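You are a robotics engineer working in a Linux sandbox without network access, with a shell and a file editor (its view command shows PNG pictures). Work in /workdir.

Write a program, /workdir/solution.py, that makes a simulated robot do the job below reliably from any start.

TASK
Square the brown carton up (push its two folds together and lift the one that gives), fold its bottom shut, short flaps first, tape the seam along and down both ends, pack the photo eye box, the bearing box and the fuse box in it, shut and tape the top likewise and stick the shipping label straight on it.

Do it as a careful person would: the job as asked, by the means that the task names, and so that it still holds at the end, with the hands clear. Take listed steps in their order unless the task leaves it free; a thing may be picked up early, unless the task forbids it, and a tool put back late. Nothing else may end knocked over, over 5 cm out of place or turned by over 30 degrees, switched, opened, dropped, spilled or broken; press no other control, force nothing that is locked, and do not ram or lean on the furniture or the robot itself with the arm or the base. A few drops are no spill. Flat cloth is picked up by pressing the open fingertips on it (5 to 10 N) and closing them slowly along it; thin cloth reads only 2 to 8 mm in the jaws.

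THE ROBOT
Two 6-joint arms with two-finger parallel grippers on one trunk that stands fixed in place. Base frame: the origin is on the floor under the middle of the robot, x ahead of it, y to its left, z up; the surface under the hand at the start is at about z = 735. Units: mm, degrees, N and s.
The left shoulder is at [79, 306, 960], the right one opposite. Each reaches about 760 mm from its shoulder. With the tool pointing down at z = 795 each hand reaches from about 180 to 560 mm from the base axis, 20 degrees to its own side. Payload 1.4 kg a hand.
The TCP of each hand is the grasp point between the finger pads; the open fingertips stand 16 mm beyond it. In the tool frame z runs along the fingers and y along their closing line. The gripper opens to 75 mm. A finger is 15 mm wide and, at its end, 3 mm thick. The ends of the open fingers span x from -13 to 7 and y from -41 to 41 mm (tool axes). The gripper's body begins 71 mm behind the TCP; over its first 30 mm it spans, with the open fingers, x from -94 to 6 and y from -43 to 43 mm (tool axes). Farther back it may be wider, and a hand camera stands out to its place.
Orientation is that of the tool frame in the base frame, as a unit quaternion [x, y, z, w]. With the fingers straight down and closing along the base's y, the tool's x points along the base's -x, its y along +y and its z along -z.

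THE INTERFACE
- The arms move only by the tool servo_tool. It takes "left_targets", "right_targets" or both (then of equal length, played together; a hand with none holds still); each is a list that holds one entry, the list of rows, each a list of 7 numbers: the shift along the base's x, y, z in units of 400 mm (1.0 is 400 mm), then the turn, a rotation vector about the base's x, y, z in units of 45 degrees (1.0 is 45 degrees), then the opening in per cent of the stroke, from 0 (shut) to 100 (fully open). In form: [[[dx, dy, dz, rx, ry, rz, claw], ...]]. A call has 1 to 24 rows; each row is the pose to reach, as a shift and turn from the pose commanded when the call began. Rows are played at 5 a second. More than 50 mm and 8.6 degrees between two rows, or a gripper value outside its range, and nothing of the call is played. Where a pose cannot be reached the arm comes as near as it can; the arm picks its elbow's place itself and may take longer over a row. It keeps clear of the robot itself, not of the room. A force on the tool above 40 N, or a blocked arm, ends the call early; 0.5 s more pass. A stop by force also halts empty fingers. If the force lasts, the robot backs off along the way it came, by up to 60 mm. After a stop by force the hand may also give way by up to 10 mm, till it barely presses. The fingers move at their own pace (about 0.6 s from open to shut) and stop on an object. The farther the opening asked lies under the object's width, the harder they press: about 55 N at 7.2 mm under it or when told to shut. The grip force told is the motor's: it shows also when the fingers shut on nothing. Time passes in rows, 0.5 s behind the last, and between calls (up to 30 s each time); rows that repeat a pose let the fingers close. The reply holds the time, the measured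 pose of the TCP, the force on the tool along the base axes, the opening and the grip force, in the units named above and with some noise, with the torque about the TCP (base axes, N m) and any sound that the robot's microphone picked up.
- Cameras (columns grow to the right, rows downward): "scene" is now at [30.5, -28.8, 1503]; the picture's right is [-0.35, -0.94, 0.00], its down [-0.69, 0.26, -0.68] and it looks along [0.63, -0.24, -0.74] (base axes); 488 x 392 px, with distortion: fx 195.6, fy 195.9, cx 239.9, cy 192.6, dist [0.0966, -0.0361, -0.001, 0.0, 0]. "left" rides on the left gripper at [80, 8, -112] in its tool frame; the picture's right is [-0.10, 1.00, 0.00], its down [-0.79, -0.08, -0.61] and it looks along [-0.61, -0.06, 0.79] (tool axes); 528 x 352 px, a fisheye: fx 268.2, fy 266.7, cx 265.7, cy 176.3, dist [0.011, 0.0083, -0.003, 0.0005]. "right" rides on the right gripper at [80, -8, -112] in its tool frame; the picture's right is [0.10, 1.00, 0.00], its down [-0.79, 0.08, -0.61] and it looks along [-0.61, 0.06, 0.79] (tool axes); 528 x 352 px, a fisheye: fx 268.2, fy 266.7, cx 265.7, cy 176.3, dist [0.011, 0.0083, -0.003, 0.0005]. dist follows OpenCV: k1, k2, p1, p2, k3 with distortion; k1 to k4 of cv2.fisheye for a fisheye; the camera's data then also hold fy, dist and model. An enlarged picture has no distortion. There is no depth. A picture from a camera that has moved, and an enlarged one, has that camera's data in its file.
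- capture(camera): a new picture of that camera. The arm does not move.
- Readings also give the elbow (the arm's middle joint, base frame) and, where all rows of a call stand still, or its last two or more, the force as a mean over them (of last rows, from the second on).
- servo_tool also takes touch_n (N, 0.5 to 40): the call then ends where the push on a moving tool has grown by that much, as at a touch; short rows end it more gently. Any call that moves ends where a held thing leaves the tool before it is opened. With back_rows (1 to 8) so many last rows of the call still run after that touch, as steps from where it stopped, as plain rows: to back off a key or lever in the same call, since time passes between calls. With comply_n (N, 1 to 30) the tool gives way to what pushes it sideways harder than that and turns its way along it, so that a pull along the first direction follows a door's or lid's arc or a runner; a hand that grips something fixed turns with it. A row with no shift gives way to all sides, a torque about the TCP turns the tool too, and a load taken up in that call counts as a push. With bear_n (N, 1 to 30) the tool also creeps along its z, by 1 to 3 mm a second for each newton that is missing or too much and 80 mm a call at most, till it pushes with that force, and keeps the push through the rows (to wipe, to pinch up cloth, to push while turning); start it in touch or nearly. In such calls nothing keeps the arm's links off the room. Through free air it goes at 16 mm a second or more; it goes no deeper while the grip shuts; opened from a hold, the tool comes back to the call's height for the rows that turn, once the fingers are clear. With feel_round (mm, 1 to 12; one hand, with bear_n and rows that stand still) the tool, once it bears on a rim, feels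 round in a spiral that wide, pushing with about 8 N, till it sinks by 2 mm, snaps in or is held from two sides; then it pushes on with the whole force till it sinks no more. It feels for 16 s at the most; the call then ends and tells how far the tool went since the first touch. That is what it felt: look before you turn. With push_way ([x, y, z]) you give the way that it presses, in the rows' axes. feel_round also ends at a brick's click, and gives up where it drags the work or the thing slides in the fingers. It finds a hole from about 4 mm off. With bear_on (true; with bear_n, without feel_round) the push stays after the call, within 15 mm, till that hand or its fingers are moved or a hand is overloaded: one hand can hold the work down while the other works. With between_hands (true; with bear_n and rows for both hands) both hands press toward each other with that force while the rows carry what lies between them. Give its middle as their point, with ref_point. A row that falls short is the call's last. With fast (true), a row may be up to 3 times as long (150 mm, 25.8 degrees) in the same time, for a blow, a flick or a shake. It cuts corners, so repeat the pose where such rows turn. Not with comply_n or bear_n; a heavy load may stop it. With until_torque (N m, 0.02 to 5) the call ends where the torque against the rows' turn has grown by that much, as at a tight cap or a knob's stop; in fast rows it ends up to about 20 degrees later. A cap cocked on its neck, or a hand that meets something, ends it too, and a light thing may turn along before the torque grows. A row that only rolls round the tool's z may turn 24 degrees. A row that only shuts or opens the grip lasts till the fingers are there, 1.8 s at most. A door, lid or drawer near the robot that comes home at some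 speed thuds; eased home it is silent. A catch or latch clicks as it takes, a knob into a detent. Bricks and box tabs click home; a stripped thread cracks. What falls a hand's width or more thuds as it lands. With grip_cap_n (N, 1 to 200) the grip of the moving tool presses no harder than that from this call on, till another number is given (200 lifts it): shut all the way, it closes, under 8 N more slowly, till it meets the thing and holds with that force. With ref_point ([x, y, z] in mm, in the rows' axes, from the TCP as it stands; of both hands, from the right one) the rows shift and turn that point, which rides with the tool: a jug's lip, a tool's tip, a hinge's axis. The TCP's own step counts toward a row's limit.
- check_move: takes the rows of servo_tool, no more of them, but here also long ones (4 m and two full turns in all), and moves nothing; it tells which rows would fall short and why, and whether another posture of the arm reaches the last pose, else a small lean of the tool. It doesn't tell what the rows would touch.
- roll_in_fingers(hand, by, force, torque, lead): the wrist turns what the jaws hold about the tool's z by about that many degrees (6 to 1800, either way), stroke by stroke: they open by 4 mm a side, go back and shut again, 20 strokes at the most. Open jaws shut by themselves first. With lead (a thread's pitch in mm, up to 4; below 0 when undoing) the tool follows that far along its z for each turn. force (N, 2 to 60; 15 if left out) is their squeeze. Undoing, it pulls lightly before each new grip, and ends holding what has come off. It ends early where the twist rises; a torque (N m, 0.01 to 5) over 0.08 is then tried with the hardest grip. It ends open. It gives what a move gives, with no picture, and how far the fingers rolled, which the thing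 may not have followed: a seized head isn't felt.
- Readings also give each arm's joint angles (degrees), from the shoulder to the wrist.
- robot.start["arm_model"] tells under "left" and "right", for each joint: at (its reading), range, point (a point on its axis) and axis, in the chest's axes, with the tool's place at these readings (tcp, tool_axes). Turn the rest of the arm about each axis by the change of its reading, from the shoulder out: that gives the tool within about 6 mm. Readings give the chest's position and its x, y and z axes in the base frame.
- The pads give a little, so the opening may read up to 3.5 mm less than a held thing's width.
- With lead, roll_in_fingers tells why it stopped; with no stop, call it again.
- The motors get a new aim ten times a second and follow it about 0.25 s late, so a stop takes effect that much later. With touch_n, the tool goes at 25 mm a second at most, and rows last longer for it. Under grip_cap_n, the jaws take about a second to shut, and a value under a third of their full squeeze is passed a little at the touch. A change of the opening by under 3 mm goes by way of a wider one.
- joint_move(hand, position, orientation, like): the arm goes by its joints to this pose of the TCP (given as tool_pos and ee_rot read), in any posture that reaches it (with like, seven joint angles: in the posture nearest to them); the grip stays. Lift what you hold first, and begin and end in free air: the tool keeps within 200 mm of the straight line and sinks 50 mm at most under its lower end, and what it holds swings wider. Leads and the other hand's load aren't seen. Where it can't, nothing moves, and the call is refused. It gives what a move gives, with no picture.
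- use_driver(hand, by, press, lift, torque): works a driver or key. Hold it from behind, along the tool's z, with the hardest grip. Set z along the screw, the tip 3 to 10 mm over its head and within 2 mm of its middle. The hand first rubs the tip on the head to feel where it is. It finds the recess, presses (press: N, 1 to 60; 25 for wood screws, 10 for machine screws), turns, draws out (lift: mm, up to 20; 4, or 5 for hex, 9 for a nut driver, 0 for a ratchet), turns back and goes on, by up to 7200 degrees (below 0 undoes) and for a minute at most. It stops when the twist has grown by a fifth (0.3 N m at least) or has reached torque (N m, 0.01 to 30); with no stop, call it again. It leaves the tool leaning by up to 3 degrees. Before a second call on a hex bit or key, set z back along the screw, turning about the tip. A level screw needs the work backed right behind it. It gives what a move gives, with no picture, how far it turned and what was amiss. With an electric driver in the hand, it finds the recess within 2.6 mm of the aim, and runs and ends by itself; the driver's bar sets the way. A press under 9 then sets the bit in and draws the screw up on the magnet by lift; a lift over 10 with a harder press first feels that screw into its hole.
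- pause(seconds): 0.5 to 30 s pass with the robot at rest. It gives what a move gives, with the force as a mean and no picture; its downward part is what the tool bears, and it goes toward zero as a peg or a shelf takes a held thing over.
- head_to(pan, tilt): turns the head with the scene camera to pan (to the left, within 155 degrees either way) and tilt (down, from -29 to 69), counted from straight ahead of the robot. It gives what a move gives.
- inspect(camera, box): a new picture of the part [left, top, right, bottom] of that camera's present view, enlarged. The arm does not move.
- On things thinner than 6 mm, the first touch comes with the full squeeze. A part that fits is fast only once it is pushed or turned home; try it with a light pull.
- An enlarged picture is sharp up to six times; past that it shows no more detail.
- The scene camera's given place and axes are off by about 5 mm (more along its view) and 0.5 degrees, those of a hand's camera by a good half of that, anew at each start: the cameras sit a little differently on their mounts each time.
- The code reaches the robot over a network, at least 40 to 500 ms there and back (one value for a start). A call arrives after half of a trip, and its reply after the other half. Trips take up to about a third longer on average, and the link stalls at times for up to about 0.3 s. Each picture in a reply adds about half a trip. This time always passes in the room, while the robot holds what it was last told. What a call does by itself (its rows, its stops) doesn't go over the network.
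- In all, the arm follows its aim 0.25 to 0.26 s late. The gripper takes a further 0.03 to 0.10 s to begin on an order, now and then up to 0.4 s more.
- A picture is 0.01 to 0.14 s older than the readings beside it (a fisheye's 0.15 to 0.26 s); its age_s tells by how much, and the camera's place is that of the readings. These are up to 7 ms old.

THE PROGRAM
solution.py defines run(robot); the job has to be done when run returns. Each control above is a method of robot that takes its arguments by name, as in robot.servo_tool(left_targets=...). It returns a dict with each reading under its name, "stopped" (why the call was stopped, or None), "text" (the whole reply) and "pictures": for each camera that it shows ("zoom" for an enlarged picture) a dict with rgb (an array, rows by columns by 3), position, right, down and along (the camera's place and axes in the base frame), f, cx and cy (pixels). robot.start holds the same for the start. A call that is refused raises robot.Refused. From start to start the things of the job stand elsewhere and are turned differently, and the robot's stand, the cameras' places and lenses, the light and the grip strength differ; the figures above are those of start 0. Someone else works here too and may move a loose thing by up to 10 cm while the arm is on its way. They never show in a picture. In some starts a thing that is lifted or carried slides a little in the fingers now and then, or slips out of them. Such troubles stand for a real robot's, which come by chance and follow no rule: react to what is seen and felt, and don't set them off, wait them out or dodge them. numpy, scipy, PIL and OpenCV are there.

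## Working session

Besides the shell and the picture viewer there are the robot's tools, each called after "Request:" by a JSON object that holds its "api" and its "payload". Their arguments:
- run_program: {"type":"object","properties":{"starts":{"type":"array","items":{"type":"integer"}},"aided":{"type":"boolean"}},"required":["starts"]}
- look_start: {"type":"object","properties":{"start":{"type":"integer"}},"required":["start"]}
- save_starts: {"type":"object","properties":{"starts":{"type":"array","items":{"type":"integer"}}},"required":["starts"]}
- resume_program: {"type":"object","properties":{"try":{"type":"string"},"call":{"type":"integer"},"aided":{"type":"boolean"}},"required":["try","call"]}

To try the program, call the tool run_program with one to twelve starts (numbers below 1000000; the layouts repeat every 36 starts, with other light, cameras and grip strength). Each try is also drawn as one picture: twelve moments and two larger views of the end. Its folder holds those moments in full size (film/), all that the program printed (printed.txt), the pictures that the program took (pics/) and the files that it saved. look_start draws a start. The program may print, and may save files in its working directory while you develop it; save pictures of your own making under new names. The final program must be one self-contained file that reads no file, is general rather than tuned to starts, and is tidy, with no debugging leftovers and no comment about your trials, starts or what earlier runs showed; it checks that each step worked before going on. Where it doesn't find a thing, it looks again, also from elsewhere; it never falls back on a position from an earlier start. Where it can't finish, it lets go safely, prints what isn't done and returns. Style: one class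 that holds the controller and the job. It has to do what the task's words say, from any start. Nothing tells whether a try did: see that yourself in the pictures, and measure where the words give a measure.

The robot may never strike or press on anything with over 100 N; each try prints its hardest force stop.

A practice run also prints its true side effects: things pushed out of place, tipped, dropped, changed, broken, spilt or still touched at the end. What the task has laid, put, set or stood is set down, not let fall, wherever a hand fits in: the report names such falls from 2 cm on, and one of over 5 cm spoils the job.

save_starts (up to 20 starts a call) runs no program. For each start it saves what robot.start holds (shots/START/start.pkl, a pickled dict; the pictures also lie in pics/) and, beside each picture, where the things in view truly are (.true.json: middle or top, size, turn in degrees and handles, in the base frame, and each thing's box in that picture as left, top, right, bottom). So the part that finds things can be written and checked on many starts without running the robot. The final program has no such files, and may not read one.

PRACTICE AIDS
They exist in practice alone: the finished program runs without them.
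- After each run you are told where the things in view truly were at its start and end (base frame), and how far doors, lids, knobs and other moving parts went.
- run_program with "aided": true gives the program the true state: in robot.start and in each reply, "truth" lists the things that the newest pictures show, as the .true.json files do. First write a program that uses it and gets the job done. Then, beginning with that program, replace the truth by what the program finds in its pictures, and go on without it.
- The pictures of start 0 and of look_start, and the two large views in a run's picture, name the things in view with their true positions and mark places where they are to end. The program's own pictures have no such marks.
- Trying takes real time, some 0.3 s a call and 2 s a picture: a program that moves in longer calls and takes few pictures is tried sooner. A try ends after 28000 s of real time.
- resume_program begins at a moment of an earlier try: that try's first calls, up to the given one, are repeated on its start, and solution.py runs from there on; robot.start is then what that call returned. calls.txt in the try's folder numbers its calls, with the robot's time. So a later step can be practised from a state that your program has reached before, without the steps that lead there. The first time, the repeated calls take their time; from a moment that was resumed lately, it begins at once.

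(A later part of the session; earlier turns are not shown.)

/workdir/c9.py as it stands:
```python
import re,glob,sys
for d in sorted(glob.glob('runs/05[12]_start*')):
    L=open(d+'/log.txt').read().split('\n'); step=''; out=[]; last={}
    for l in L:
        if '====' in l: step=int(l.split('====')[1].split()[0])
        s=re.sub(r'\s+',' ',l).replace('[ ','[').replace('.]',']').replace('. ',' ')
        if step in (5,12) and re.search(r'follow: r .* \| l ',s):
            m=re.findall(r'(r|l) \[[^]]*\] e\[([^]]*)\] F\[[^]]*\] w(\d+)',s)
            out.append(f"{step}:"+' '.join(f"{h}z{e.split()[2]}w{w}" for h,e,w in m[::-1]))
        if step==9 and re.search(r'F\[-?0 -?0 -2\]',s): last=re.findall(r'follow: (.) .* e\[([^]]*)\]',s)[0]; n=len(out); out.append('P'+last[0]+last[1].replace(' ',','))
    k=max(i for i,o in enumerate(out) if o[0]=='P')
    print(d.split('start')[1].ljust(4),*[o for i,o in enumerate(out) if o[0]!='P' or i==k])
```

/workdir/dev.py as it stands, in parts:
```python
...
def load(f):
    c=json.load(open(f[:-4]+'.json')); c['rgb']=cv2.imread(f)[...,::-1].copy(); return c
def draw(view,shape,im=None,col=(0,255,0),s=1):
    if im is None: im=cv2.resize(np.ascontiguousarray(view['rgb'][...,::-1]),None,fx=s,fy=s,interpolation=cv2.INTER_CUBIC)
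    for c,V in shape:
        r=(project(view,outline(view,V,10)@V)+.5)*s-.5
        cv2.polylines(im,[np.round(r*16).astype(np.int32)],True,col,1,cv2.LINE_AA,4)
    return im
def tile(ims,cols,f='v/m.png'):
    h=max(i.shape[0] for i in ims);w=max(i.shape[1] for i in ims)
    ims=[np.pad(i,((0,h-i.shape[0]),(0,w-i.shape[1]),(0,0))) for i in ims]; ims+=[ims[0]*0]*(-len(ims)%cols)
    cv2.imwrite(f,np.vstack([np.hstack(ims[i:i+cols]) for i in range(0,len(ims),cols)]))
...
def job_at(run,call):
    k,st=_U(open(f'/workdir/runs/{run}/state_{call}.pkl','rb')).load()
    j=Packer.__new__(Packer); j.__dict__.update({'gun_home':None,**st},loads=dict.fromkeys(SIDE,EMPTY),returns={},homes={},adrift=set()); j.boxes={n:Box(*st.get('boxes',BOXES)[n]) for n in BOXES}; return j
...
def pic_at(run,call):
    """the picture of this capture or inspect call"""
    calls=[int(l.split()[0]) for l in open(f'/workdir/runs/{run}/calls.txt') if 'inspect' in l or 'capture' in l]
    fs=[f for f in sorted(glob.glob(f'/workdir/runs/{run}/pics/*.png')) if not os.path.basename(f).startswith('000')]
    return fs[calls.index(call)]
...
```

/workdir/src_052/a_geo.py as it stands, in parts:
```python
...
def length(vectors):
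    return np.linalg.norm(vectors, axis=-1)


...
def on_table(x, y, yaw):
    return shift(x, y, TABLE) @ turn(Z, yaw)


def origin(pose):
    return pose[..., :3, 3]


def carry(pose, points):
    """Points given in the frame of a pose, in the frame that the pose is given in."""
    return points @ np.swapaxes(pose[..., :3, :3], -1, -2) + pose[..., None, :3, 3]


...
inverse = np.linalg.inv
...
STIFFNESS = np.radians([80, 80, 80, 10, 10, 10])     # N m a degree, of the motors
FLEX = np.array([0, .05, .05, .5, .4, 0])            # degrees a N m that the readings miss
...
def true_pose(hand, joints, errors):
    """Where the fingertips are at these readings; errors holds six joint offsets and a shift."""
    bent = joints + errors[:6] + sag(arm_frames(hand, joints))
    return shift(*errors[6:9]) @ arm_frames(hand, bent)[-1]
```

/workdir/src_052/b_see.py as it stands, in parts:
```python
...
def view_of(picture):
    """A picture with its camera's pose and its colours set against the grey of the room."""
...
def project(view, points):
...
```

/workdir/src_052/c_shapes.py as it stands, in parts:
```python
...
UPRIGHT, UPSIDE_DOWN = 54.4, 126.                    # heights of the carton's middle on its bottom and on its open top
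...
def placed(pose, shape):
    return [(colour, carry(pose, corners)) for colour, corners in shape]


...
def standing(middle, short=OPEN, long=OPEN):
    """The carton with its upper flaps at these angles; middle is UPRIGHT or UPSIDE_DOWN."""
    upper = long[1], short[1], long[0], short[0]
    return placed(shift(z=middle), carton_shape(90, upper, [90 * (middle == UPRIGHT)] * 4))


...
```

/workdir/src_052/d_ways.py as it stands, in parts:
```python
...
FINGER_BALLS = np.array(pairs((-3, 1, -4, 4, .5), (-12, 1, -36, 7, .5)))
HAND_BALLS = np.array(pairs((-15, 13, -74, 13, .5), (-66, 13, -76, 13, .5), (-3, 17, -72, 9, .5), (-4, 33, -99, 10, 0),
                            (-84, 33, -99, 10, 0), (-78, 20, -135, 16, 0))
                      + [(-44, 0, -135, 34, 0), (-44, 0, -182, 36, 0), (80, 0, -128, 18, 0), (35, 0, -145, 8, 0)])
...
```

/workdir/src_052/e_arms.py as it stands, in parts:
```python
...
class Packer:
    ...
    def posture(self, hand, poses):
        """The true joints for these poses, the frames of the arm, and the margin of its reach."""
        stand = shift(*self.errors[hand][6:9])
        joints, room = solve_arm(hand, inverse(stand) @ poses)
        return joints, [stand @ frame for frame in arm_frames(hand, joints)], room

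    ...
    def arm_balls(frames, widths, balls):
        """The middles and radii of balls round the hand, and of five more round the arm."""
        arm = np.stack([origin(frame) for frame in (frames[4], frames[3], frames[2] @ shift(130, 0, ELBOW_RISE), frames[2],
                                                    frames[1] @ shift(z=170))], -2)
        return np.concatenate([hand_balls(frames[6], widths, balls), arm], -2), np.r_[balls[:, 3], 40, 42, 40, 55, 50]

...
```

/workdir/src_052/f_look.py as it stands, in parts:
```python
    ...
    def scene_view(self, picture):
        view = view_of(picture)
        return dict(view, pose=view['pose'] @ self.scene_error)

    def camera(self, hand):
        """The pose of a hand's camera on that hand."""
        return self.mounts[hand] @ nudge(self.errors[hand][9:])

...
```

```bash
cd /workdir && for r in 052_start132 052_start129 051_start73 051_start80 052_start125; do echo "## $r"; awk '/==== 9 /,/==== 10 /' runs/$r/log.txt | sed 's/  */ /g' | cut -c1-230 | tail -14; done
```

```text
## 052_start132
 264 622 47 follow: l [309. 297. 837.] e[0. 1. 1.] F[0. 0. 0.] w70
 266 623 47 confirm: [ 1.5 -0.1 -0.2]
 267 626 47 follow: l [309. 298. 757.] e[0. 2. 1.] F[0. 0. 0.] w70
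 268 628 47 follow: l [309. 298. 757.] e[-0. 1. 0.] F[0. 0. 0.] w48
 269 631 47 follow: l [309. 298. 837.] e[-2. -1. -1.] F[0. 0. 0.] w48
 273 648 47 follow: l [390. -3. 824.] e[-1. 0. 1.] F[0. 0. 0.] w48
 274 649 48 follow: l [390. -3. 824.] e[-1. 0. 1.] F[0. 0. 0.] w48
 274 649 48 trim: [0. 0. 0.] left [-1.2 0.5 0.6]
 275 651 48 follow: l [390. -3. 769.] e[ 5. -11. 11.] F[ 0. 0. -2.] w48
 277 651 48 HIGH photo eye box q [-52.4 53.4 71.4 61.5 9.2 108. ] lag [0.2 1.2 1.1 0.4 0.2 0. ] local [ 9.9 18.5 45. -10.3 -16.1 178.4] Bw=92 bbf=90 bearing[322, 187, 750]y-112t0 brown c[368, 36, 790]y17t91 btf=0 fbf=90 ftf=1 fuse
 278 656 48 follow: l [398. -0. 769.] e[ 4. -10. 11.] F[ 0. 0. -2.] w48
 279 657 48 follow: l [398. -0. 769.] e[ 5. -9. 11.] F[0. 0. 0.] w56
 280 660 48 follow: l [395. -24. 970.] e[-1. -1. -4.] F[0. 0. 0.] w56
 280 660 48 ==== 10 pack the bearing box
## 052_start129
 311 811 81 confirm: [-3.3 -4.5 0.2]
 312 814 81 follow: l [230. 365. 757.] e[ 0. -0. 1.] F[0. 0. 0.] w70
 313 817 81 follow: l [230. 365. 757.] e[-1. 0. 0.] F[0. 0. 0.] w48
 314 820 81 follow: l [230. 365. 837.] e[-2. 0. -2.] F[0. 0. 0.] w48
 317 830 81 follow: l [349. -8. 824.] e[-0. 1. 1.] F[0. 0. 0.] w48
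 318 832 81 follow: l [349. -8. 824.] e[-0. 1. 1.] F[0. 0. 0.] w48
 318 832 81 trim: [0. 0. 0.] left [-0.3 0.6 0.7]
 319 834 81 follow: l [349. -8. 769.] e[ 10. -18. 17.] F[ 0. 0. -2.] w48
 321 834 81 HIGH photo eye box q [-57.4 51.9 74.8 60.3 14.8 102.5] lag [0. 1.9 1.1 1.7 0.3 0.1] local [ 19.5 10.4 50.2 -19.8 -12.5 177.8] Bw=92 bbf=90 bearing[559, 217, 750]y-166t0 brown c[383, -121, 787]y-161t88 btf=0 fbf=90 ftf=
 322 839 81 follow: l [357. -6. 769.] e[ 8. -19. 16.] F[ 0. 0. -2.] w48
 323 843 81 follow: l [342. -10. 769.] e[ 9. -19. 17.] F[ 0. 0. -2.] w48
 324 845 81 follow: l [342. -10. 769.] e[ 11. -18. 17.] F[0. 0. 0.] w56
 325 848 81 follow: l [346. -23. 968.] e[-2. -2. -1.] F[0. 0. 0.] w56
 325 848 81 ==== 10 pack the bearing box
## 051_start73
 268 700 65 confirm: [ 4.3 0.5 -0.3]
 269 702 65 follow: l [560. 194. 757.] e[ 1. -1. 3.] F[0. 0. 0.] w70
 270 706 65 follow: l [560. 194. 757.] e[-0. -1. 1.] F[0. 0. 0.] w48
 271 708 65 follow: l [560. 194. 837.] e[-2. -1. -5.] F[0. 0. 0.] w48
 275 724 65 follow: l [355. -40. 824.] e[1. 1. 0.] F[0. 0. 0.] w48
 276 725 65 follow: l [355. -40. 824.] e[-0. 0. 1.] F[0. 0. 0.] w48
 276 725 65 trim: [0. 0. 0.] left [-0.2 0.2 0.6]
 277 728 65 follow: l [355. -40. 769.] e[ 7. -15. 11.] F[ 0. 0. -2.] w48
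 279 728 65 HIGH photo eye box q [-59.4 56.1 64.9 62.3 10. 106. ] lag [-0. 1.7 0.3 2.1 0.4 -0.2] local [ 10.3 14.8 44.7 -9.9 -13.9 178.6] Bw=92 bbf=90 bearing[434, 218, 750]y107t0 brown c[341, 0, 792]y18t92 btf=0 fbf=90 ftf=0 fuse
 280 732 65 follow: l [362. -38. 769.] e[ 3. -13. 12.] F[ 0. 0. -2.] w48
 281 736 65 follow: l [347. -43. 769.] e[ 6. -13. 12.] F[ 0. 0. -2.] w48
 282 738 65 follow: l [347. -43. 769.] e[ 6. -14. 12.] F[0. 0. 0.] w56
 283 741 65 follow: l [351. -55. 968.] e[-0. -0. -1.] F[0. 0. 0.] w56
 283 741 65 ==== 10 pack the bearing box
## 051_start80
 285 716 63 confirm: [-1. -2.2 -0. ]
 286 718 63 follow: l [226. 278. 757.] e[ 2. -1. 1.] F[0. 0. 0.] w70
 287 721 63 follow: l [226. 278. 757.] e[ 1. -1. -1.] F[0. 0. 0.] w48
 288 723 63 follow: l [226. 278. 837.] e[-1. -0. -1.] F[0. 0. 0.] w48
 291 734 63 follow: l [359. -53. 824.] e[-0. 0. 2.] F[0. 0. 0.] w48
 292 735 63 follow: l [359. -53. 824.] e[ 0. -0. 3.] F[0. 0. 0.] w48
 292 735 63 trim: [0. 0. 0.] left [ 0.3 -0.4 2.4]
 293 738 63 follow: l [359. -53. 769.] e[ 6. -17. 16.] F[ 0. 0. -2.] w48
 295 738 63 HIGH photo eye box q [-58.7 59.6 60.6 67.1 14.8 112.4] lag [0.3 1.5 1.3 1. 0.2 0.1] local [ 19. 13.3 49.9 -20.4 -14.2 177.2] Bw=92 bbf=90 bearing[407, 243, 750]y147t0 brown c[344, -16, 793]y10t92 btf=0 fbf=90 ftf=1 fus
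 296 742 63 follow: l [367. -52. 769.] e[ 5. -16. 16.] F[ 0. 0. -2.] w48
 297 746 63 follow: l [352. -54. 769.] e[ 7. -15. 17.] F[ 0. 0. -2.] w48
 298 748 63 follow: l [352. -54. 769.] e[ 7. -14. 17.] F[0. 0. 0.] w56
 299 751 63 follow: l [344. -77. 974.] e[-0. -1. -3.] F[0. 0. 0.] w56
 299 751 63 ==== 10 pack the bearing box
## 052_start125
 231 599 40 confirm: [ 0.5 0.7 -0.5]
 232 602 40 follow: l [389. 200. 757.] e[ 1. -0. 2.] F[0. 0. 0.] w70
 233 605 40 follow: l [389. 200. 757.] e[-0. -1. 1.] F[0. 0. 0.] w48
 234 607 40 follow: l [389. 200. 837.] e[-1. -0. -4.] F[0. 0. 0.] w48
 237 621 40 follow: l [360. -41. 824.] e[-1. -0. 2.] F[0. 0. 0.] w48
 238 622 40 follow: l [360. -41. 824.] e[-1. -0. 2.] F[0. 0. 0.] w48
 238 622 40 trim: [0. 0. 0.] left [-0.4 -0.5 2.2]
 239 625 40 follow: l [360. -41. 769.] e[ 4. -13. 13.] F[ 0. 0. -2.] w48
 241 625 40 HIGH photo eye box q [-56.6 60.4 57.8 71.2 9.5 108.8] lag [0.3 1.3 1. 0.6 0.2 0.1] local [ 9.2 17.3 46.5 -10.4 -15.6 178.4] Bw=92 bbf=90 bearing[345, 99, 750]y62t0 brown c[349, -5, 791]y14t91 btf=0 fbf=90 ftf=2 fuse bo
 242 630 40 follow: l [368. -40. 769.] e[ 4. -13. 12.] F[ 0. 0. -2.] w48
 243 634 40 follow: l [353. -43. 769.] e[ 7. -14. 12.] F[ 0. 0. -2.] w48
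 244 636 40 follow: l [353. -43. 769.] e[ 7. -13. 13.] F[0. 0. 0.] w56
 245 639 40 follow: l [348. -66. 970.] e[ 0. -1. -3.] F[0. 0. 0.] w56
 245 639 40 ==== 10 pack the bearing box
```

```bash
cd /workdir && cat harness.py; sed -n 1,158p src/a_geo.py | grep -n -E "def |^[A-Z_]+.* = " | cut -c1-170
```

```text
# ======== development harness
import pickle, time, traceback
np.set_printoptions(precision=1, suppress=True, linewidth=200)
class Counting:
    def __init__(s, robot, n): s.robot = robot; s.n = n; s.start = robot.start; s.Refused = robot.Refused; s.truth = {}; s.now = []; s.t = 0
    def __getattr__(s, k):
        f = getattr(s.robot, k)
        def g(**a):
            s.n += 1
            try: r = f(**a)
            except s.Refused as e: LOG(f'REFUSED {k} {e}'); raise
            s.t = r.get('time_s', s.t)
            js = lambda: ' '.join(str([round(v) for v in r.get(h + '_joint angles', [])]) for h in SIDE)
            if r.get('stopped'): LOG(f'STOP {k} {r["stopped"][:90]} {js()}')
            if r.get('heard'): LOG(f'heard {r["heard"]}')
            if 'out of reach' in r.get('text', ''): LOG('REACH ' + r['text'][r['text'].index('out of reach') - 11:][:260].replace('\n', ' ') + js())
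            if k in ('inspect', 'capture'): s.now = r.get('truth') or []; s.truth.update({t['name']: t for t in s.now})
            return r
        return g
def LOG(t):
    with open('log.txt', 'a') as f: f.write(f'{C.n:4d} {C.t:4.0f} {time.process_time():4.0f} {t}\n')
def traced(name, after=None, before=None):
    f = getattr(Packer, name)
    def g(s, *a, **k):
        if before: LOG(f'{name} {before(s, *a, **k)}')
        r = f(s, *a, **k)
        if after:
            t = after(s, r, *a, **k)
            if t: LOG(f'{name}: {t}')
        return r
    setattr(Packer, name, g)
def angles():
    o = [''.join(w[0] for w in t['name'].split()[2:]).replace('bw', 'Bw') + f"={t['now']:.0f}" for t in C.now if 'now' in t]
    o += [f"{t['name'][:7]}{[round(v) for v in t['centre']]}y{t['yaw']:.0f}t{t['tilt']}" for t in C.now if t['name'] in ('brown carton', 'shipping label', *BOXES)]
    return ' '.join(sorted(o))
TRUE = {'carton': 'brown carton', 'label': 'shipping label', 'tape gun': 'red tape gun', 'leaflet': 'carton leaflet'}
def versus(s, n):
    t = C.truth.get(TRUE.get(n, n)); return f"{n} {s.places.get(n)} true {t and (t['centre'], t['yaw'], t['tilt'])}"
traced('survey', lambda s, r: f'edges {s.near} {s.left}\n' + '\n'.join('      ' + versus(s, n) for n in s.places))
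traced('fit_arm', lambda s, r, h: f'{h} {len(s.sightings[h])} {s.errors[h]}')
traced('measure', lambda s, r, *a: f"{r} {s.places['carton']} {angles()}")
_match = Packer.match
def match(*a):
    r = _match(*a); LOG(f'match_carton {r[0]} {r[1]:.2f}'); return r
Packer.match = staticmethod(match)
for _n in ('tape_cover', 'label_on_top', 'seen_inside'): traced(_n, lambda s, r, *a: f'{r}')
traced('push_box', lambda s, r, n: f'{n} {s.places[n]}')
traced('measure_corner', lambda s, r: f"{s.corner:.1f} {s.places['carton']} {angles()}")
traced('refind', lambda s, r, n: versus(s, n) + ' ON SIDE' * (s.boxes.get(n) != BOXES.get(n)))
traced('confirm', lambda s, r, h, n: f'{2 * six_of(inverse(on_table(*s.places[n])) @ r @ on_table(*s.places[n]))[[0, 1, 5]]}')
traced('follow', lambda s, r, ways, *a, **k: ' | '.join(f"{h[0]} {origin(w.poses[-1]).round()} e{(origin(s.tip(h)) - origin(w.poses[-1])).round()} F{w.forces[-1].round()} w{s.opening(h):.0f}" for h, w in ways.items()))
for _n in ('slide', 'haul'): traced(_n, before=lambda s, g, *a: f"{s.places['carton']} -> {g}")
traced('drag', before=lambda s, h, n, p, w, g: f"{h} {n} {s.places[n]} -> {g}")
traced('squeeze', before=lambda s, m, g, *a, **k: f"half {m[1]:.0f} {s.places['carton']} -> {g}")
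traced('shift_box', lambda s, r, n, d: f'{n} {s.places[n]}')
def rolled(s, r, tape, hold):
    F = inverse(on_table(*s.places['carton'])); p = s.loads['right'].point; now = carry(F @ s.tip('right'), p[None])[0]; aim_ = carry(F @ tape.poses[-1], p[None])[0]
    extra = ''
    if abs(aim_[0]) > 120 and aim_[2] < s.middle + HALF_HEIGHTS[0] and len(tape.poses) > 3:
        s.zoom((*s.places['carton'][:2], 880), 560)
        extra = angles() + ' GUN ' + str([(t['centre'], t['yaw'], t['tilt']) for t in C.now if t['name'] == 'red tape gun']) + ' FL ' + str([t['centre'] for t in C.now if 'long' in t['name'] and 'centre' in t])
    return f"roller {aim_.round()} e{(now - aim_).round()} turn {six_of(F @ s.tip('right') @ inverse(tape.poses[-1]) @ inverse(F))[3:].round()} {extra}"
traced('roll', rolled)
traced('trim', lambda s, r, h, w, *a: f'{origin(r)} left {s.miss(h, w)}')
_choose = Packer.choose_gun_grip
def choose(s):
    r = _choose(s); s.grip_ = r[0]; LOG(f'gun grip {origin(r[0])} tilt {bearing(-r[0][2, 2], r[0][0, 2]):.0f} cost {r[2]:.1f}'); return r
Packer.choose_gun_grip = choose
traced('gun_seat', lambda s, r: f"{r[1]} {six_of(inverse(s.returns['right'][2]) @ r[0])}")
_set_down = Packer.set_down
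def set_down(s, hand, name, phases, place=None):
    follow, n = s.follow, [0]
    def spy(ways, *a, **k):
        follow(ways, *a, **k)
        if a == (10, 2) and (origin(s.tip(hand)) - origin(phases[0].poses[-1]))[2] >= 11 and not n[0]:
            n[0] = 1; s.zoom(origin(s.tip(hand)) + 60 * Z, 450); s.hand_view(hand)
            LOG(f'HIGH {name} q {s.read_joints(hand)} lag {s.command[hand][:6] - s.read_joints(hand)} local {six_of(inverse(on_table(*s.places["carton"])) @ s.tip(hand) @ inverse(DOWN))} {angles()}')
    s.follow = spy
    try: return _set_down(s, hand, name, phases, place)
    finally: del s.follow
Packer.set_down = set_down
traced('break_open', lambda s, r, p: f"{r} span {length(origin(s.tip('left')) - origin(s.tip('right'))):.1f}")
traced('let_go', before=lambda s: traceback.format_exc(limit=-1).strip().split('\n')[-1])
_plan = Packer.plan
def plan(s, hand, action, start=None, goal=None, load=EMPTY, blocks=()):
    c = s.rate(hand, action, s.places['carton'] if start is None else start, goal, load, blocks=blocks)
    if c.min() > 8: LOG(f'plan {hand} cost {c.min():.1f} option {c.argmin()}')
    return _plan(s, hand, action, start, goal, load, blocks)
Packer.plan = plan
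def run(robot):
    global C
    C = Counting(robot, RESUME[1] if RESUME else 0); first = 0
    if RESUME:
        job = Packer.__new__(Packer); first, state = pickle.load(open(f'/workdir/runs/{RESUME[0]}/state_{RESUME[1]}.pkl', 'rb')); job.__dict__.update({'gun_home': None, 'seated': None, **state}, robot=C, loads=dict.fromkeys(SIDE, EMPTY), returns={}, adrift=set()); job.boxes = {n: Box(*state.get('boxes', BOXES)[n]) for n in BOXES}; first -= 10 <= first < 15 and RESUME[0] < '043'
    else: job = Packer(C)
    todo = job.steps()
    def wrapped(k, name, step):
        def g():
            state = {a: v for a, v in job.__dict__.items() if a not in ('robot', 'steps', 'loads', 'returns', 'seated')}
            state['sight'] = None; state['boxes'] = {n: tuple(b) for n, b in job.boxes.items()}
            if state['scene']: state['scene'] = {a: v for a, v in state['scene'].items() if a not in ('rgb', 'chroma', 'tints')}
            state['reading'] = {a: v for a, v in state['reading'].items() if a != 'pictures'}
            pickle.dump((k, state), open(f'state_{C.n}.pkl', 'wb')); LOG(f'==== {k} {name}'); step()
        return g
    job.steps = lambda: [(n, wrapped(k, n, f)) for k, (n, f) in enumerate(todo)][first:UPTO]
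    try: job.run()
    except Exception: LOG(traceback.format_exc()); print(traceback.format_exc()[-600:])
    try:
        job.zoom((*job.places['carton'][:2], 800), 450); C.capture(camera='scene')
        LOG('final ' + angles() + str([(t['centre'], t['yaw']) for t in C.now if t['name'] in ('red tape gun', 'label feeder')]))
        if C.now: job.stand_back(PARKED); C.head_to(pan=150., tilt=0.)
    except Exception: pass
    LOG('end')
17:X, Y, Z = np.eye(3)
18:SIDE = {'left': 1, 'right': -1}
19:TABLE = 735.
24:def cos(degrees):
28:def sin(degrees):
32:def bearing(x, y):
36:def wrap(angle, period=360):
40:def length(vectors):
44:def shift(x=0., y=0., z=0.):
50:def turn(axis, degrees):
56:def shear(degrees):
60:def nudge(six):
67:def six_of(pose):
71:def on_table(x, y, yaw):
75:def origin(pose):
79:def carry(pose, points):
84:def direct(pose, vector):
89:DOWN = turn(Y, 180)
94:TIP = 16.                                            # fingertips beyond the TCP
95:UPPER_ARM, FOREARM, ELBOW_RISE, WRIST, HAND, HAND_OFFSET = 264., 245., 60., 74., 166.3 + TIP, 44.
96:JOINT_AXES = (Z, Y, Y, Y, Z, X)
97:JOINT_LOW = np.array([-148, -88, 18, -88, -88, -118.])
98:JOINT_HIGH = np.array([148, 118, 175, 88, 88, 118.])
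99:STIFFNESS = np.radians([80, 80, 80, 10, 10, 10])     # N m a degree, of the motors
100:FLEX = np.array([0, .05, .05, .5, .4, 0])            # degrees a N m that the readings miss
101:MOST_LAG = 102.                                      # an arm that lags much more is taken for blocked
102:LINK_MASSES = np.array([1.4, 1., .45, .35, .65])
103:LINKS = (shift(), shift(20), shift(z=UPPER_ARM) @ turn(Y, -90), shift(FOREARM, 0, ELBOW_RISE), shift(WRIST), shift())
104:LAST_LINK = shift(HAND, 0, -HAND_OFFSET) @ turn(Y, 90)
107:def arm_frames(hand, joints):
115:def solve_arm(hand, pose):
134:def levers(frames):
140:def sag(frames):
153:def true_pose(hand, joints, errors):
```

```bash
cd /workdir && cat > z1.py <<'E'
from dev import *
ims=[]
for run,c in (('052_start129',320),('051_start80',294),('052_start125',240)):
    f=pic_at(run,c); v=view_of(load(f)); im=cv2.imread(f); print(im.shape)
    ims.append(cv2.resize(im,(620,500),interpolation=cv2.INTER_CUBIC))
    ims.append(cv2.resize(cv2.imread(pic_at(run,c+1)),(620,413),interpolation=cv2.INTER_CUBIC))
tile(ims[::2]+ims[1::2],3)
E
python z1.py
```

```text
(392, 488, 3)
(392, 488, 3)
(392, 488, 3)
```

View /workdir/v/m.png

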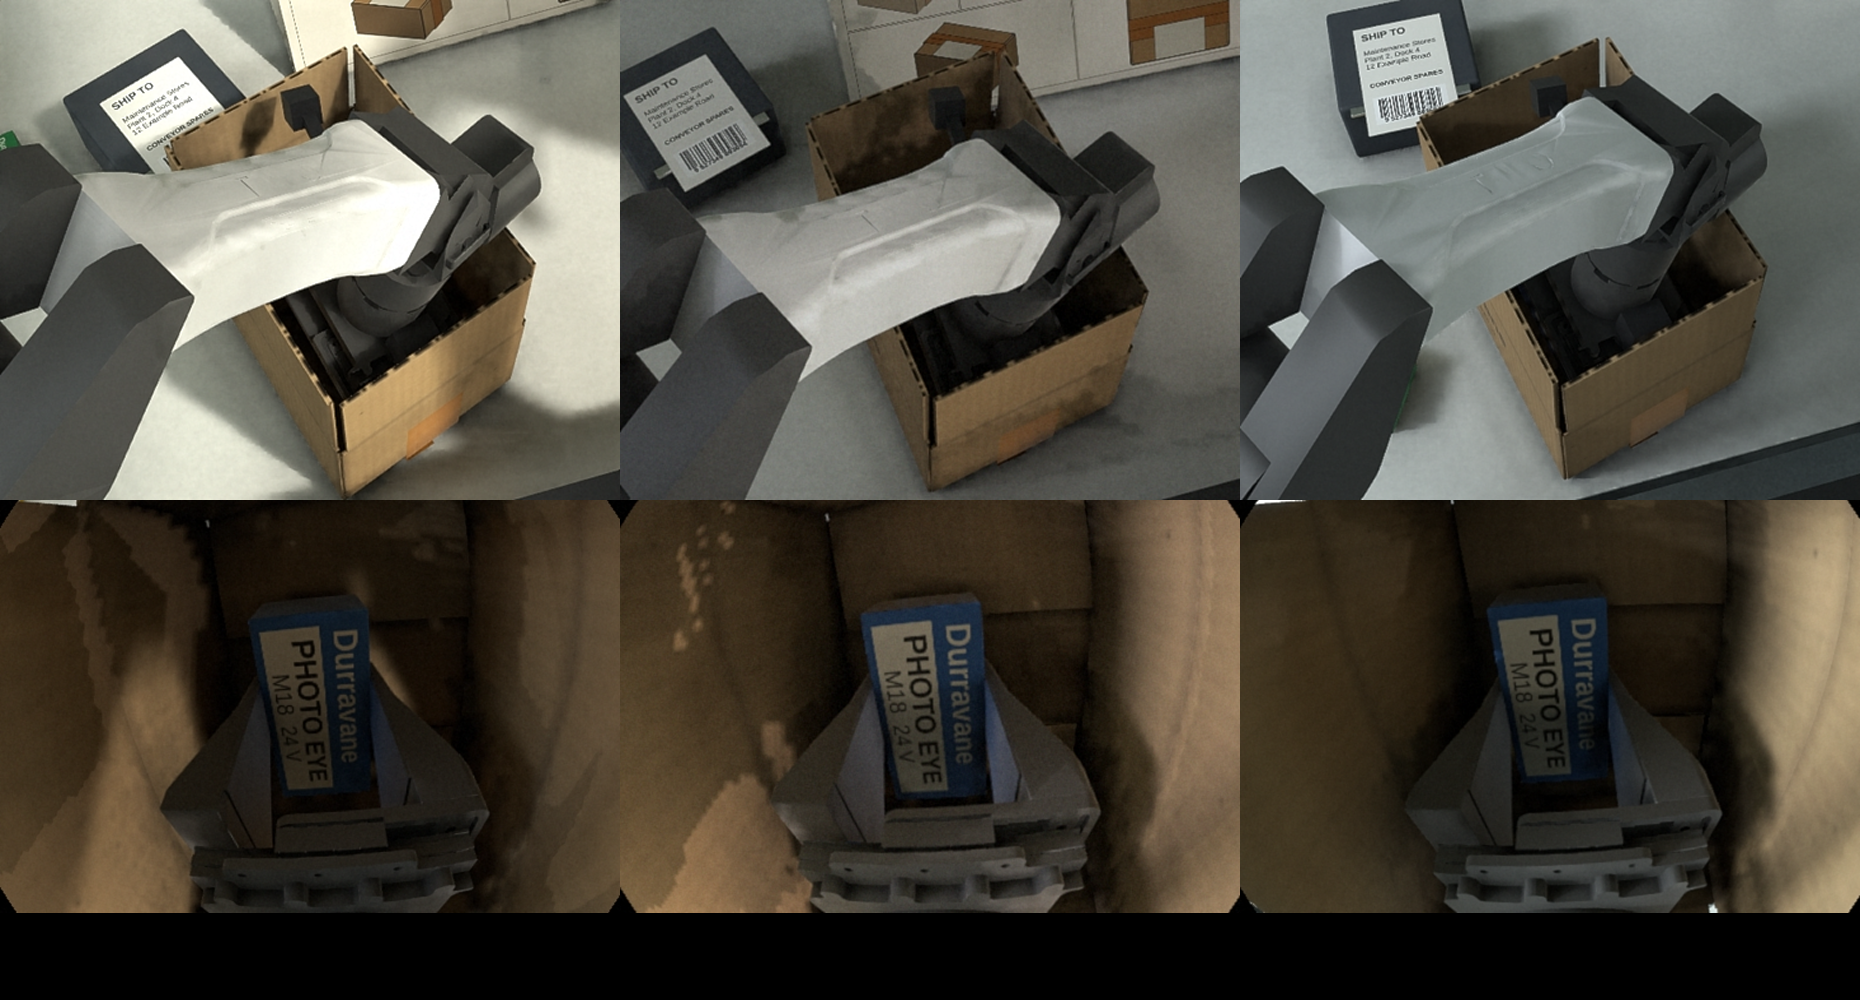

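```bash
cd /workdir && python c9.py; ls runs/052_start129/*.pkl | tr '\n' ' '; grep -n "measure" runs/052_start129/log.txt | sed 's/  */ /g' | awk '$2>270 && $2<345' | cut -c1-260; grep -E "^ ?(319|320|321) " runs/052_start129/calls.txt | cut -c1-200
```

```text
104  5:lz5w23 rz6w23 Pr-1,-0,-1 12:lz7w23 rz5w21
11   5:lz3w23 rz5w23 Pl2,-2,8 12:lz5w23 rz5w23
26   5:lz4w23 rz7w23 Pr1,-1,4
27   5:lz2w23 rz6w21 Pr-0,-0,3 12:lz6w23 rz3w23
3    5:lz5w23 rz6w23 Pr6,2,2 12:lz8w23 rz5w21
34   5:lz1w23 rz8w21 Pr-1,-0,-1 12:lz6w23 rz9w27
43   5:lz6w23 rz7w23 Pl-1,-2,7 12:lz6w23 rz5w23
73   5:lz1w23 rz5w23 Pl6,-13,12 12:lz4w23 rz10w37
76   5:lz5w23 rz9w23 Pr1,0,1 12:lz5w23 rz10w33
80   5:lz2w23 rz3w21 Pl7,-15,17 12:lz7w23 rz6w29
84   5:lz5w23 rz7w23 Pr1,-1,-0 12:lz10w24 rz6w23
88   5:lz4w23 rz6w21 Pl2,-1,2 12:lz5w22 rz6w23
110  5:lz6w23 rz7w23 Pl1,-2,2 12:lz8w23 rz8w23
114  5:lz3w23 rz9w23 Pr-2,-1,0 12:lz3w23 rz8w23
118  5:lz3w23 rz6w20 Pl-2,-2,2 12:lz7w23 rz5w20
121  5:lz2w23 rz4w22 Pr-1,-1,0 12:lz8w23 rz6w23
123  5:lz4w23 rz7w23 Pr-0,-1,-1 12:lz7w23 rz3w23
125  5:lz4w23 rz4w22 Pl7,-14,12 12:lz3w23 rz5w22
126  5:lz3w23 rz8w23 Pr1,-1,-1 12:lz6w23 rz7w23
128  5:lz2w23 rz7w21 Pr-0,-1,0 12:lz4w23 rz5w23
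129  5:lz1w23 rz4w24 Pl9,-19,17 12:lz7w23 rz12w35
130  5:lz2w23 rz6w23 Pl-3,-2,3 12:lz6w23 rz4w21
132  5:lz6w23 rz6w23 Pl4,-10,11 12:lz11w35 rz6w21
133  5:lz1w23 rz7w26 Pl0,-1,2 12:lz8w23 rz4w22
runs/052_start129/state_0.pkl runs/052_start129/state_12.pkl runs/052_start129/state_142.pkl runs/052_start129/state_153.pkl runs/052_start129/state_168.pkl runs/052_start129/state_269.pkl runs/052_start129/state_280.pkl runs/052_start129/state_290.pkl runs/052_start129/state_325.pkl runs/052_start129/state_348.pkl runs/052_start129/state_364.pkl runs/052_start129/state_392.pkl runs/052_start129/state_422.pkl runs/052_start129/state_453.pkl runs/052_start129/state_494.pkl runs/052_start129/state_574.pkl runs/052_start129/state_595.pkl runs/052_start129/state_72.pkl 214: 280 725 64 measure: 0 [348.1 -96.6 0.4] bearing[559, 217, 750]y-166t0 brown c[357, -184, 848]y90t87 fbf=90 ftf=1 fuse bo[444, 310, 748]y-36t0 lbf=93 ltf=1 lw=88 photo e[255, 350, 754]y-29t0 shippin[527, 55, 810]y-65t0
218: 281 725 64 measure: 0 [ 347.9 -104. -2.9] bearing[559, 217, 750]y-166t0 brown c[357, -184, 848]y90t87 fbf=90 ftf=1 fuse bo[444, 310, 748]y-36t0 lbf=93 ltf=1 lw=88 photo e[255, 350, 754]y-29t0 shippin[527, 55, 810]y-65t0
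226: 290 758 65 measure: 0 [ 344.5 -103.2 -4.1] bearing[559, 217, 750]y-166t0 brown c[351, -186, 787]y176t90 fbf=90 ftf=1 fuse bo[444, 310, 748]y-36t0 ltf=1 photo e[255, 350, 754]y-29t0 rtf=1 shippin[527, 55, 810]y-65t0
229: 291 758 65 measure: 0 [ 344.3 -103.4 -4.1] bearing[559, 217, 750]y-166t0 brown c[351, -186, 787]y176t90 fbf=90 ftf=1 fuse bo[444, 310, 748]y-36t0 ltf=1 photo e[255, 350, 754]y-29t0 rtf=1 shippin[527, 55, 810]y-65t0
240: 303 796 74 measure: 0 [344.3 -42.5 18.9] bearing[559, 217, 750]y-166t0 brown c[382, -119, 787]y-161t90 ftf=1 fuse bo[444, 310, 748]y-36t0 photo e[255, 350, 754]y-29t0 rtf=1 shippin[527, 55, 810]y-65t0
242: 304 796 81 measure: 0 [344.3 -42.4 18.8] bearing[559, 217, 750]y-166t0 brown c[382, -119, 787]y-161t90 ftf=1 fuse bo[444, 310, 748]y-36t0 photo e[255, 350, 754]y-29t0 rtf=1 shippin[527, 55, 810]y-65t0
262: 328 858 81 measure: 0 [345.4 -44.3 17.6] bearing[559, 217, 750]y-166t0 brown c[381, -121, 787]y-162t90 ftf=-1 fuse bo[444, 310, 748]y-36t0 photo e[344, -33, 761]y-160t0 rtf=-1 shippin[527, 55, 810]y-65t0
319 834.4 s servo_tool
320 834.7 s inspect
321 835.2 s capture
```

```bash
cd /workdir && cat > z2.py <<'E'
from dev import *
ims=[]
for run,st,c,q,lag,place in (('052_start129',290,320,[-57.4,51.9,74.8,60.3,14.8,102.5],[0,1.9,1.1,1.7,.3,.1],(344.3,-42.4,18.8)),):
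    j=job_at(run,st); q=np.array(q); bent=q-np.array(lag)*STIFFNESS*FLEX
    tip=true_pose('left',bent,j.errors['left']); print(j.errors['left'])
    F=inverse(on_table(*place)); print(F@tip)
    joints,frames,_=j.posture('left',tip); print(joints)
    mid,rad=j.arm_balls(frames,np.array(48.),np.vstack([FINGER_BALLS,HAND_BALLS]))
    for m,r,b in zip(carry(F,mid),rad,[*FINGER_BALLS,*HAND_BALLS,*[0]*5]): print(b,m,r)
    v=dict(view_of(load(pic_at(run,c+1))),pose=tip@j.camera('left'))
    im=draw(v,placed(on_table(*place),standing(UPRIGHT))[0::1],s=2)
    ims.append(im)
    v=j.scene_view(load(pic_at(run,c))); im=draw(v,placed(on_table(*place),standing(UPRIGHT)),s=2)
    for m,r in zip(mid,rad):
        p=(project(v,m)+.5)*2; rr=r*v['f']/length(m-origin(v['pose']))*2
        cv2.circle(im,tuple(p.astype(int).tolist()),int(rr),(0,0,255),1)
    ims.append(im)
tile(ims,2)
E
python z2.py
```

```text
[  0.4   0.   -0.1  -2.5  -0.5   1.8 -18.8   5.7   3.9  -2.2  -0.5  -0.2  -0.1   0.3   0.4]
[[ 1.   0.   0.2 19.7]
 [-0.  -1.   0.1 10.7]
 [ 0.2 -0.1 -1.  49.9]
 [ 0.   0.   0.   1. ]]
[-57.   52.3  74.8  57.6  14.3 104.3]
[-3.   1.  -4.   4.   0.5] [ 16.  -14.5  49.6] 4.0
[-3.  -1.  -4.   4.  -0.5] [15.8 35.  56.6] 4.0
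[-12.    1.  -36.    7.    0.5] [  0.2 -18.7  78.5] 7.0
[-12.   -1.  -36.    7.   -0.5] [-0.  30.8 85.5] 7.0
[-15.   13.  -74.   13.    0.5] [-11.  -35.8 112.9] 13.0
[-15.  -13.  -74.   13.   -0.5] [-11.3  37.5 123.3] 13.0
[-66.   13.  -76.   13.    0.5] [-61.2 -34.7 103.7] 13.0
[-66.  -13.  -76.   13.   -0.5] [-61.5  38.6 114.1] 13.0
[ -3.   17.  -72.    9.    0.5] [  1.1 -39.8 113. ] 9.0
[ -3.  -17.  -72.    9.   -0.5] [  0.8  41.4 124.5] 9.0
[ -4.  33. -99.  10.   0.] [ -5.8 -35.5 140. ] 10.0
[ -4. -33. -99.  10.   0.] [ -6.1  29.8 149.2] 10.0
[-84.  33. -99.  10.   0.] [-83.8 -33.4 122.6] 10.0
[-84. -33. -99.  10.   0.] [-84.1  32.  131.8] 10.0
[ -78.   20. -135.   16.    0.] [-85.9 -25.6 160.5] 16.0
[ -78.  -20. -135.   16.    0.] [-86.1  14.  166.1] 16.0
[ -44.    0. -135.   34.    0.] [-52.8  -6.8 170.7] 34.0
[ -44.    0. -182.   36.    0.] [-63.1 -13.2 216.1] 36.0
[  80.    0. -128.   18.    0.] [ 69.7  -9.1 190.9] 18.0
[  35.    0. -145.    8.    0.] [ 22.  -10.3 197.5] 8.0
0 [-63.2 -13.3 216.4] 40.0
0 [-61.7 -19.2 290.1] 42.0
0 [-84.2  69.7 359.6] 40.0
0 [-118.5  205.2  390.3] 55.0
0 [-136.8  277.3  332.8] 50.0
```

View /workdir/v/m.png

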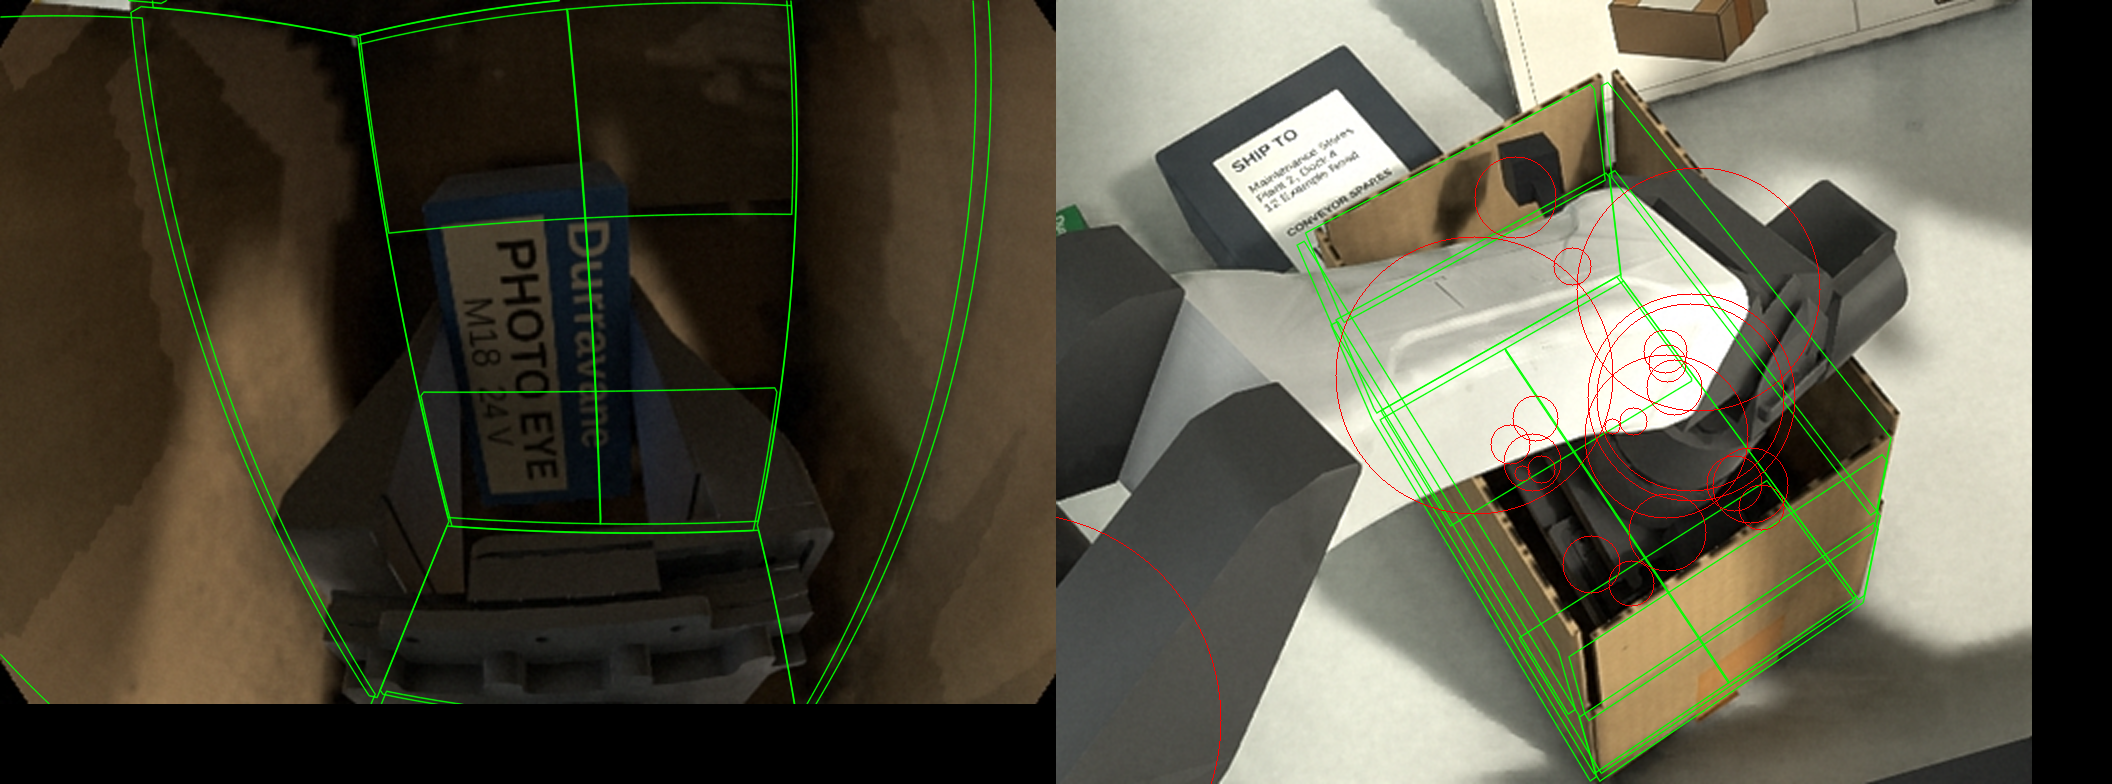

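```bash
cd /workdir && cat > z3.py <<'E'
from dev import *
ims=[]
for run,c in (('052_start129',320),('051_start80',294),('052_start125',240),('052_start132',276)):
    im=cv2.imread(pic_at(run,c))[170:340,220:430]
    im=(255*(im/255.)**.5).astype(np.uint8)
    ims.append(cv2.resize(im,None,fx=3,fy=3,interpolation=cv2.INTER_CUBIC))
tile(ims,2)
E
python z3.py
```

```text
(no output)
```

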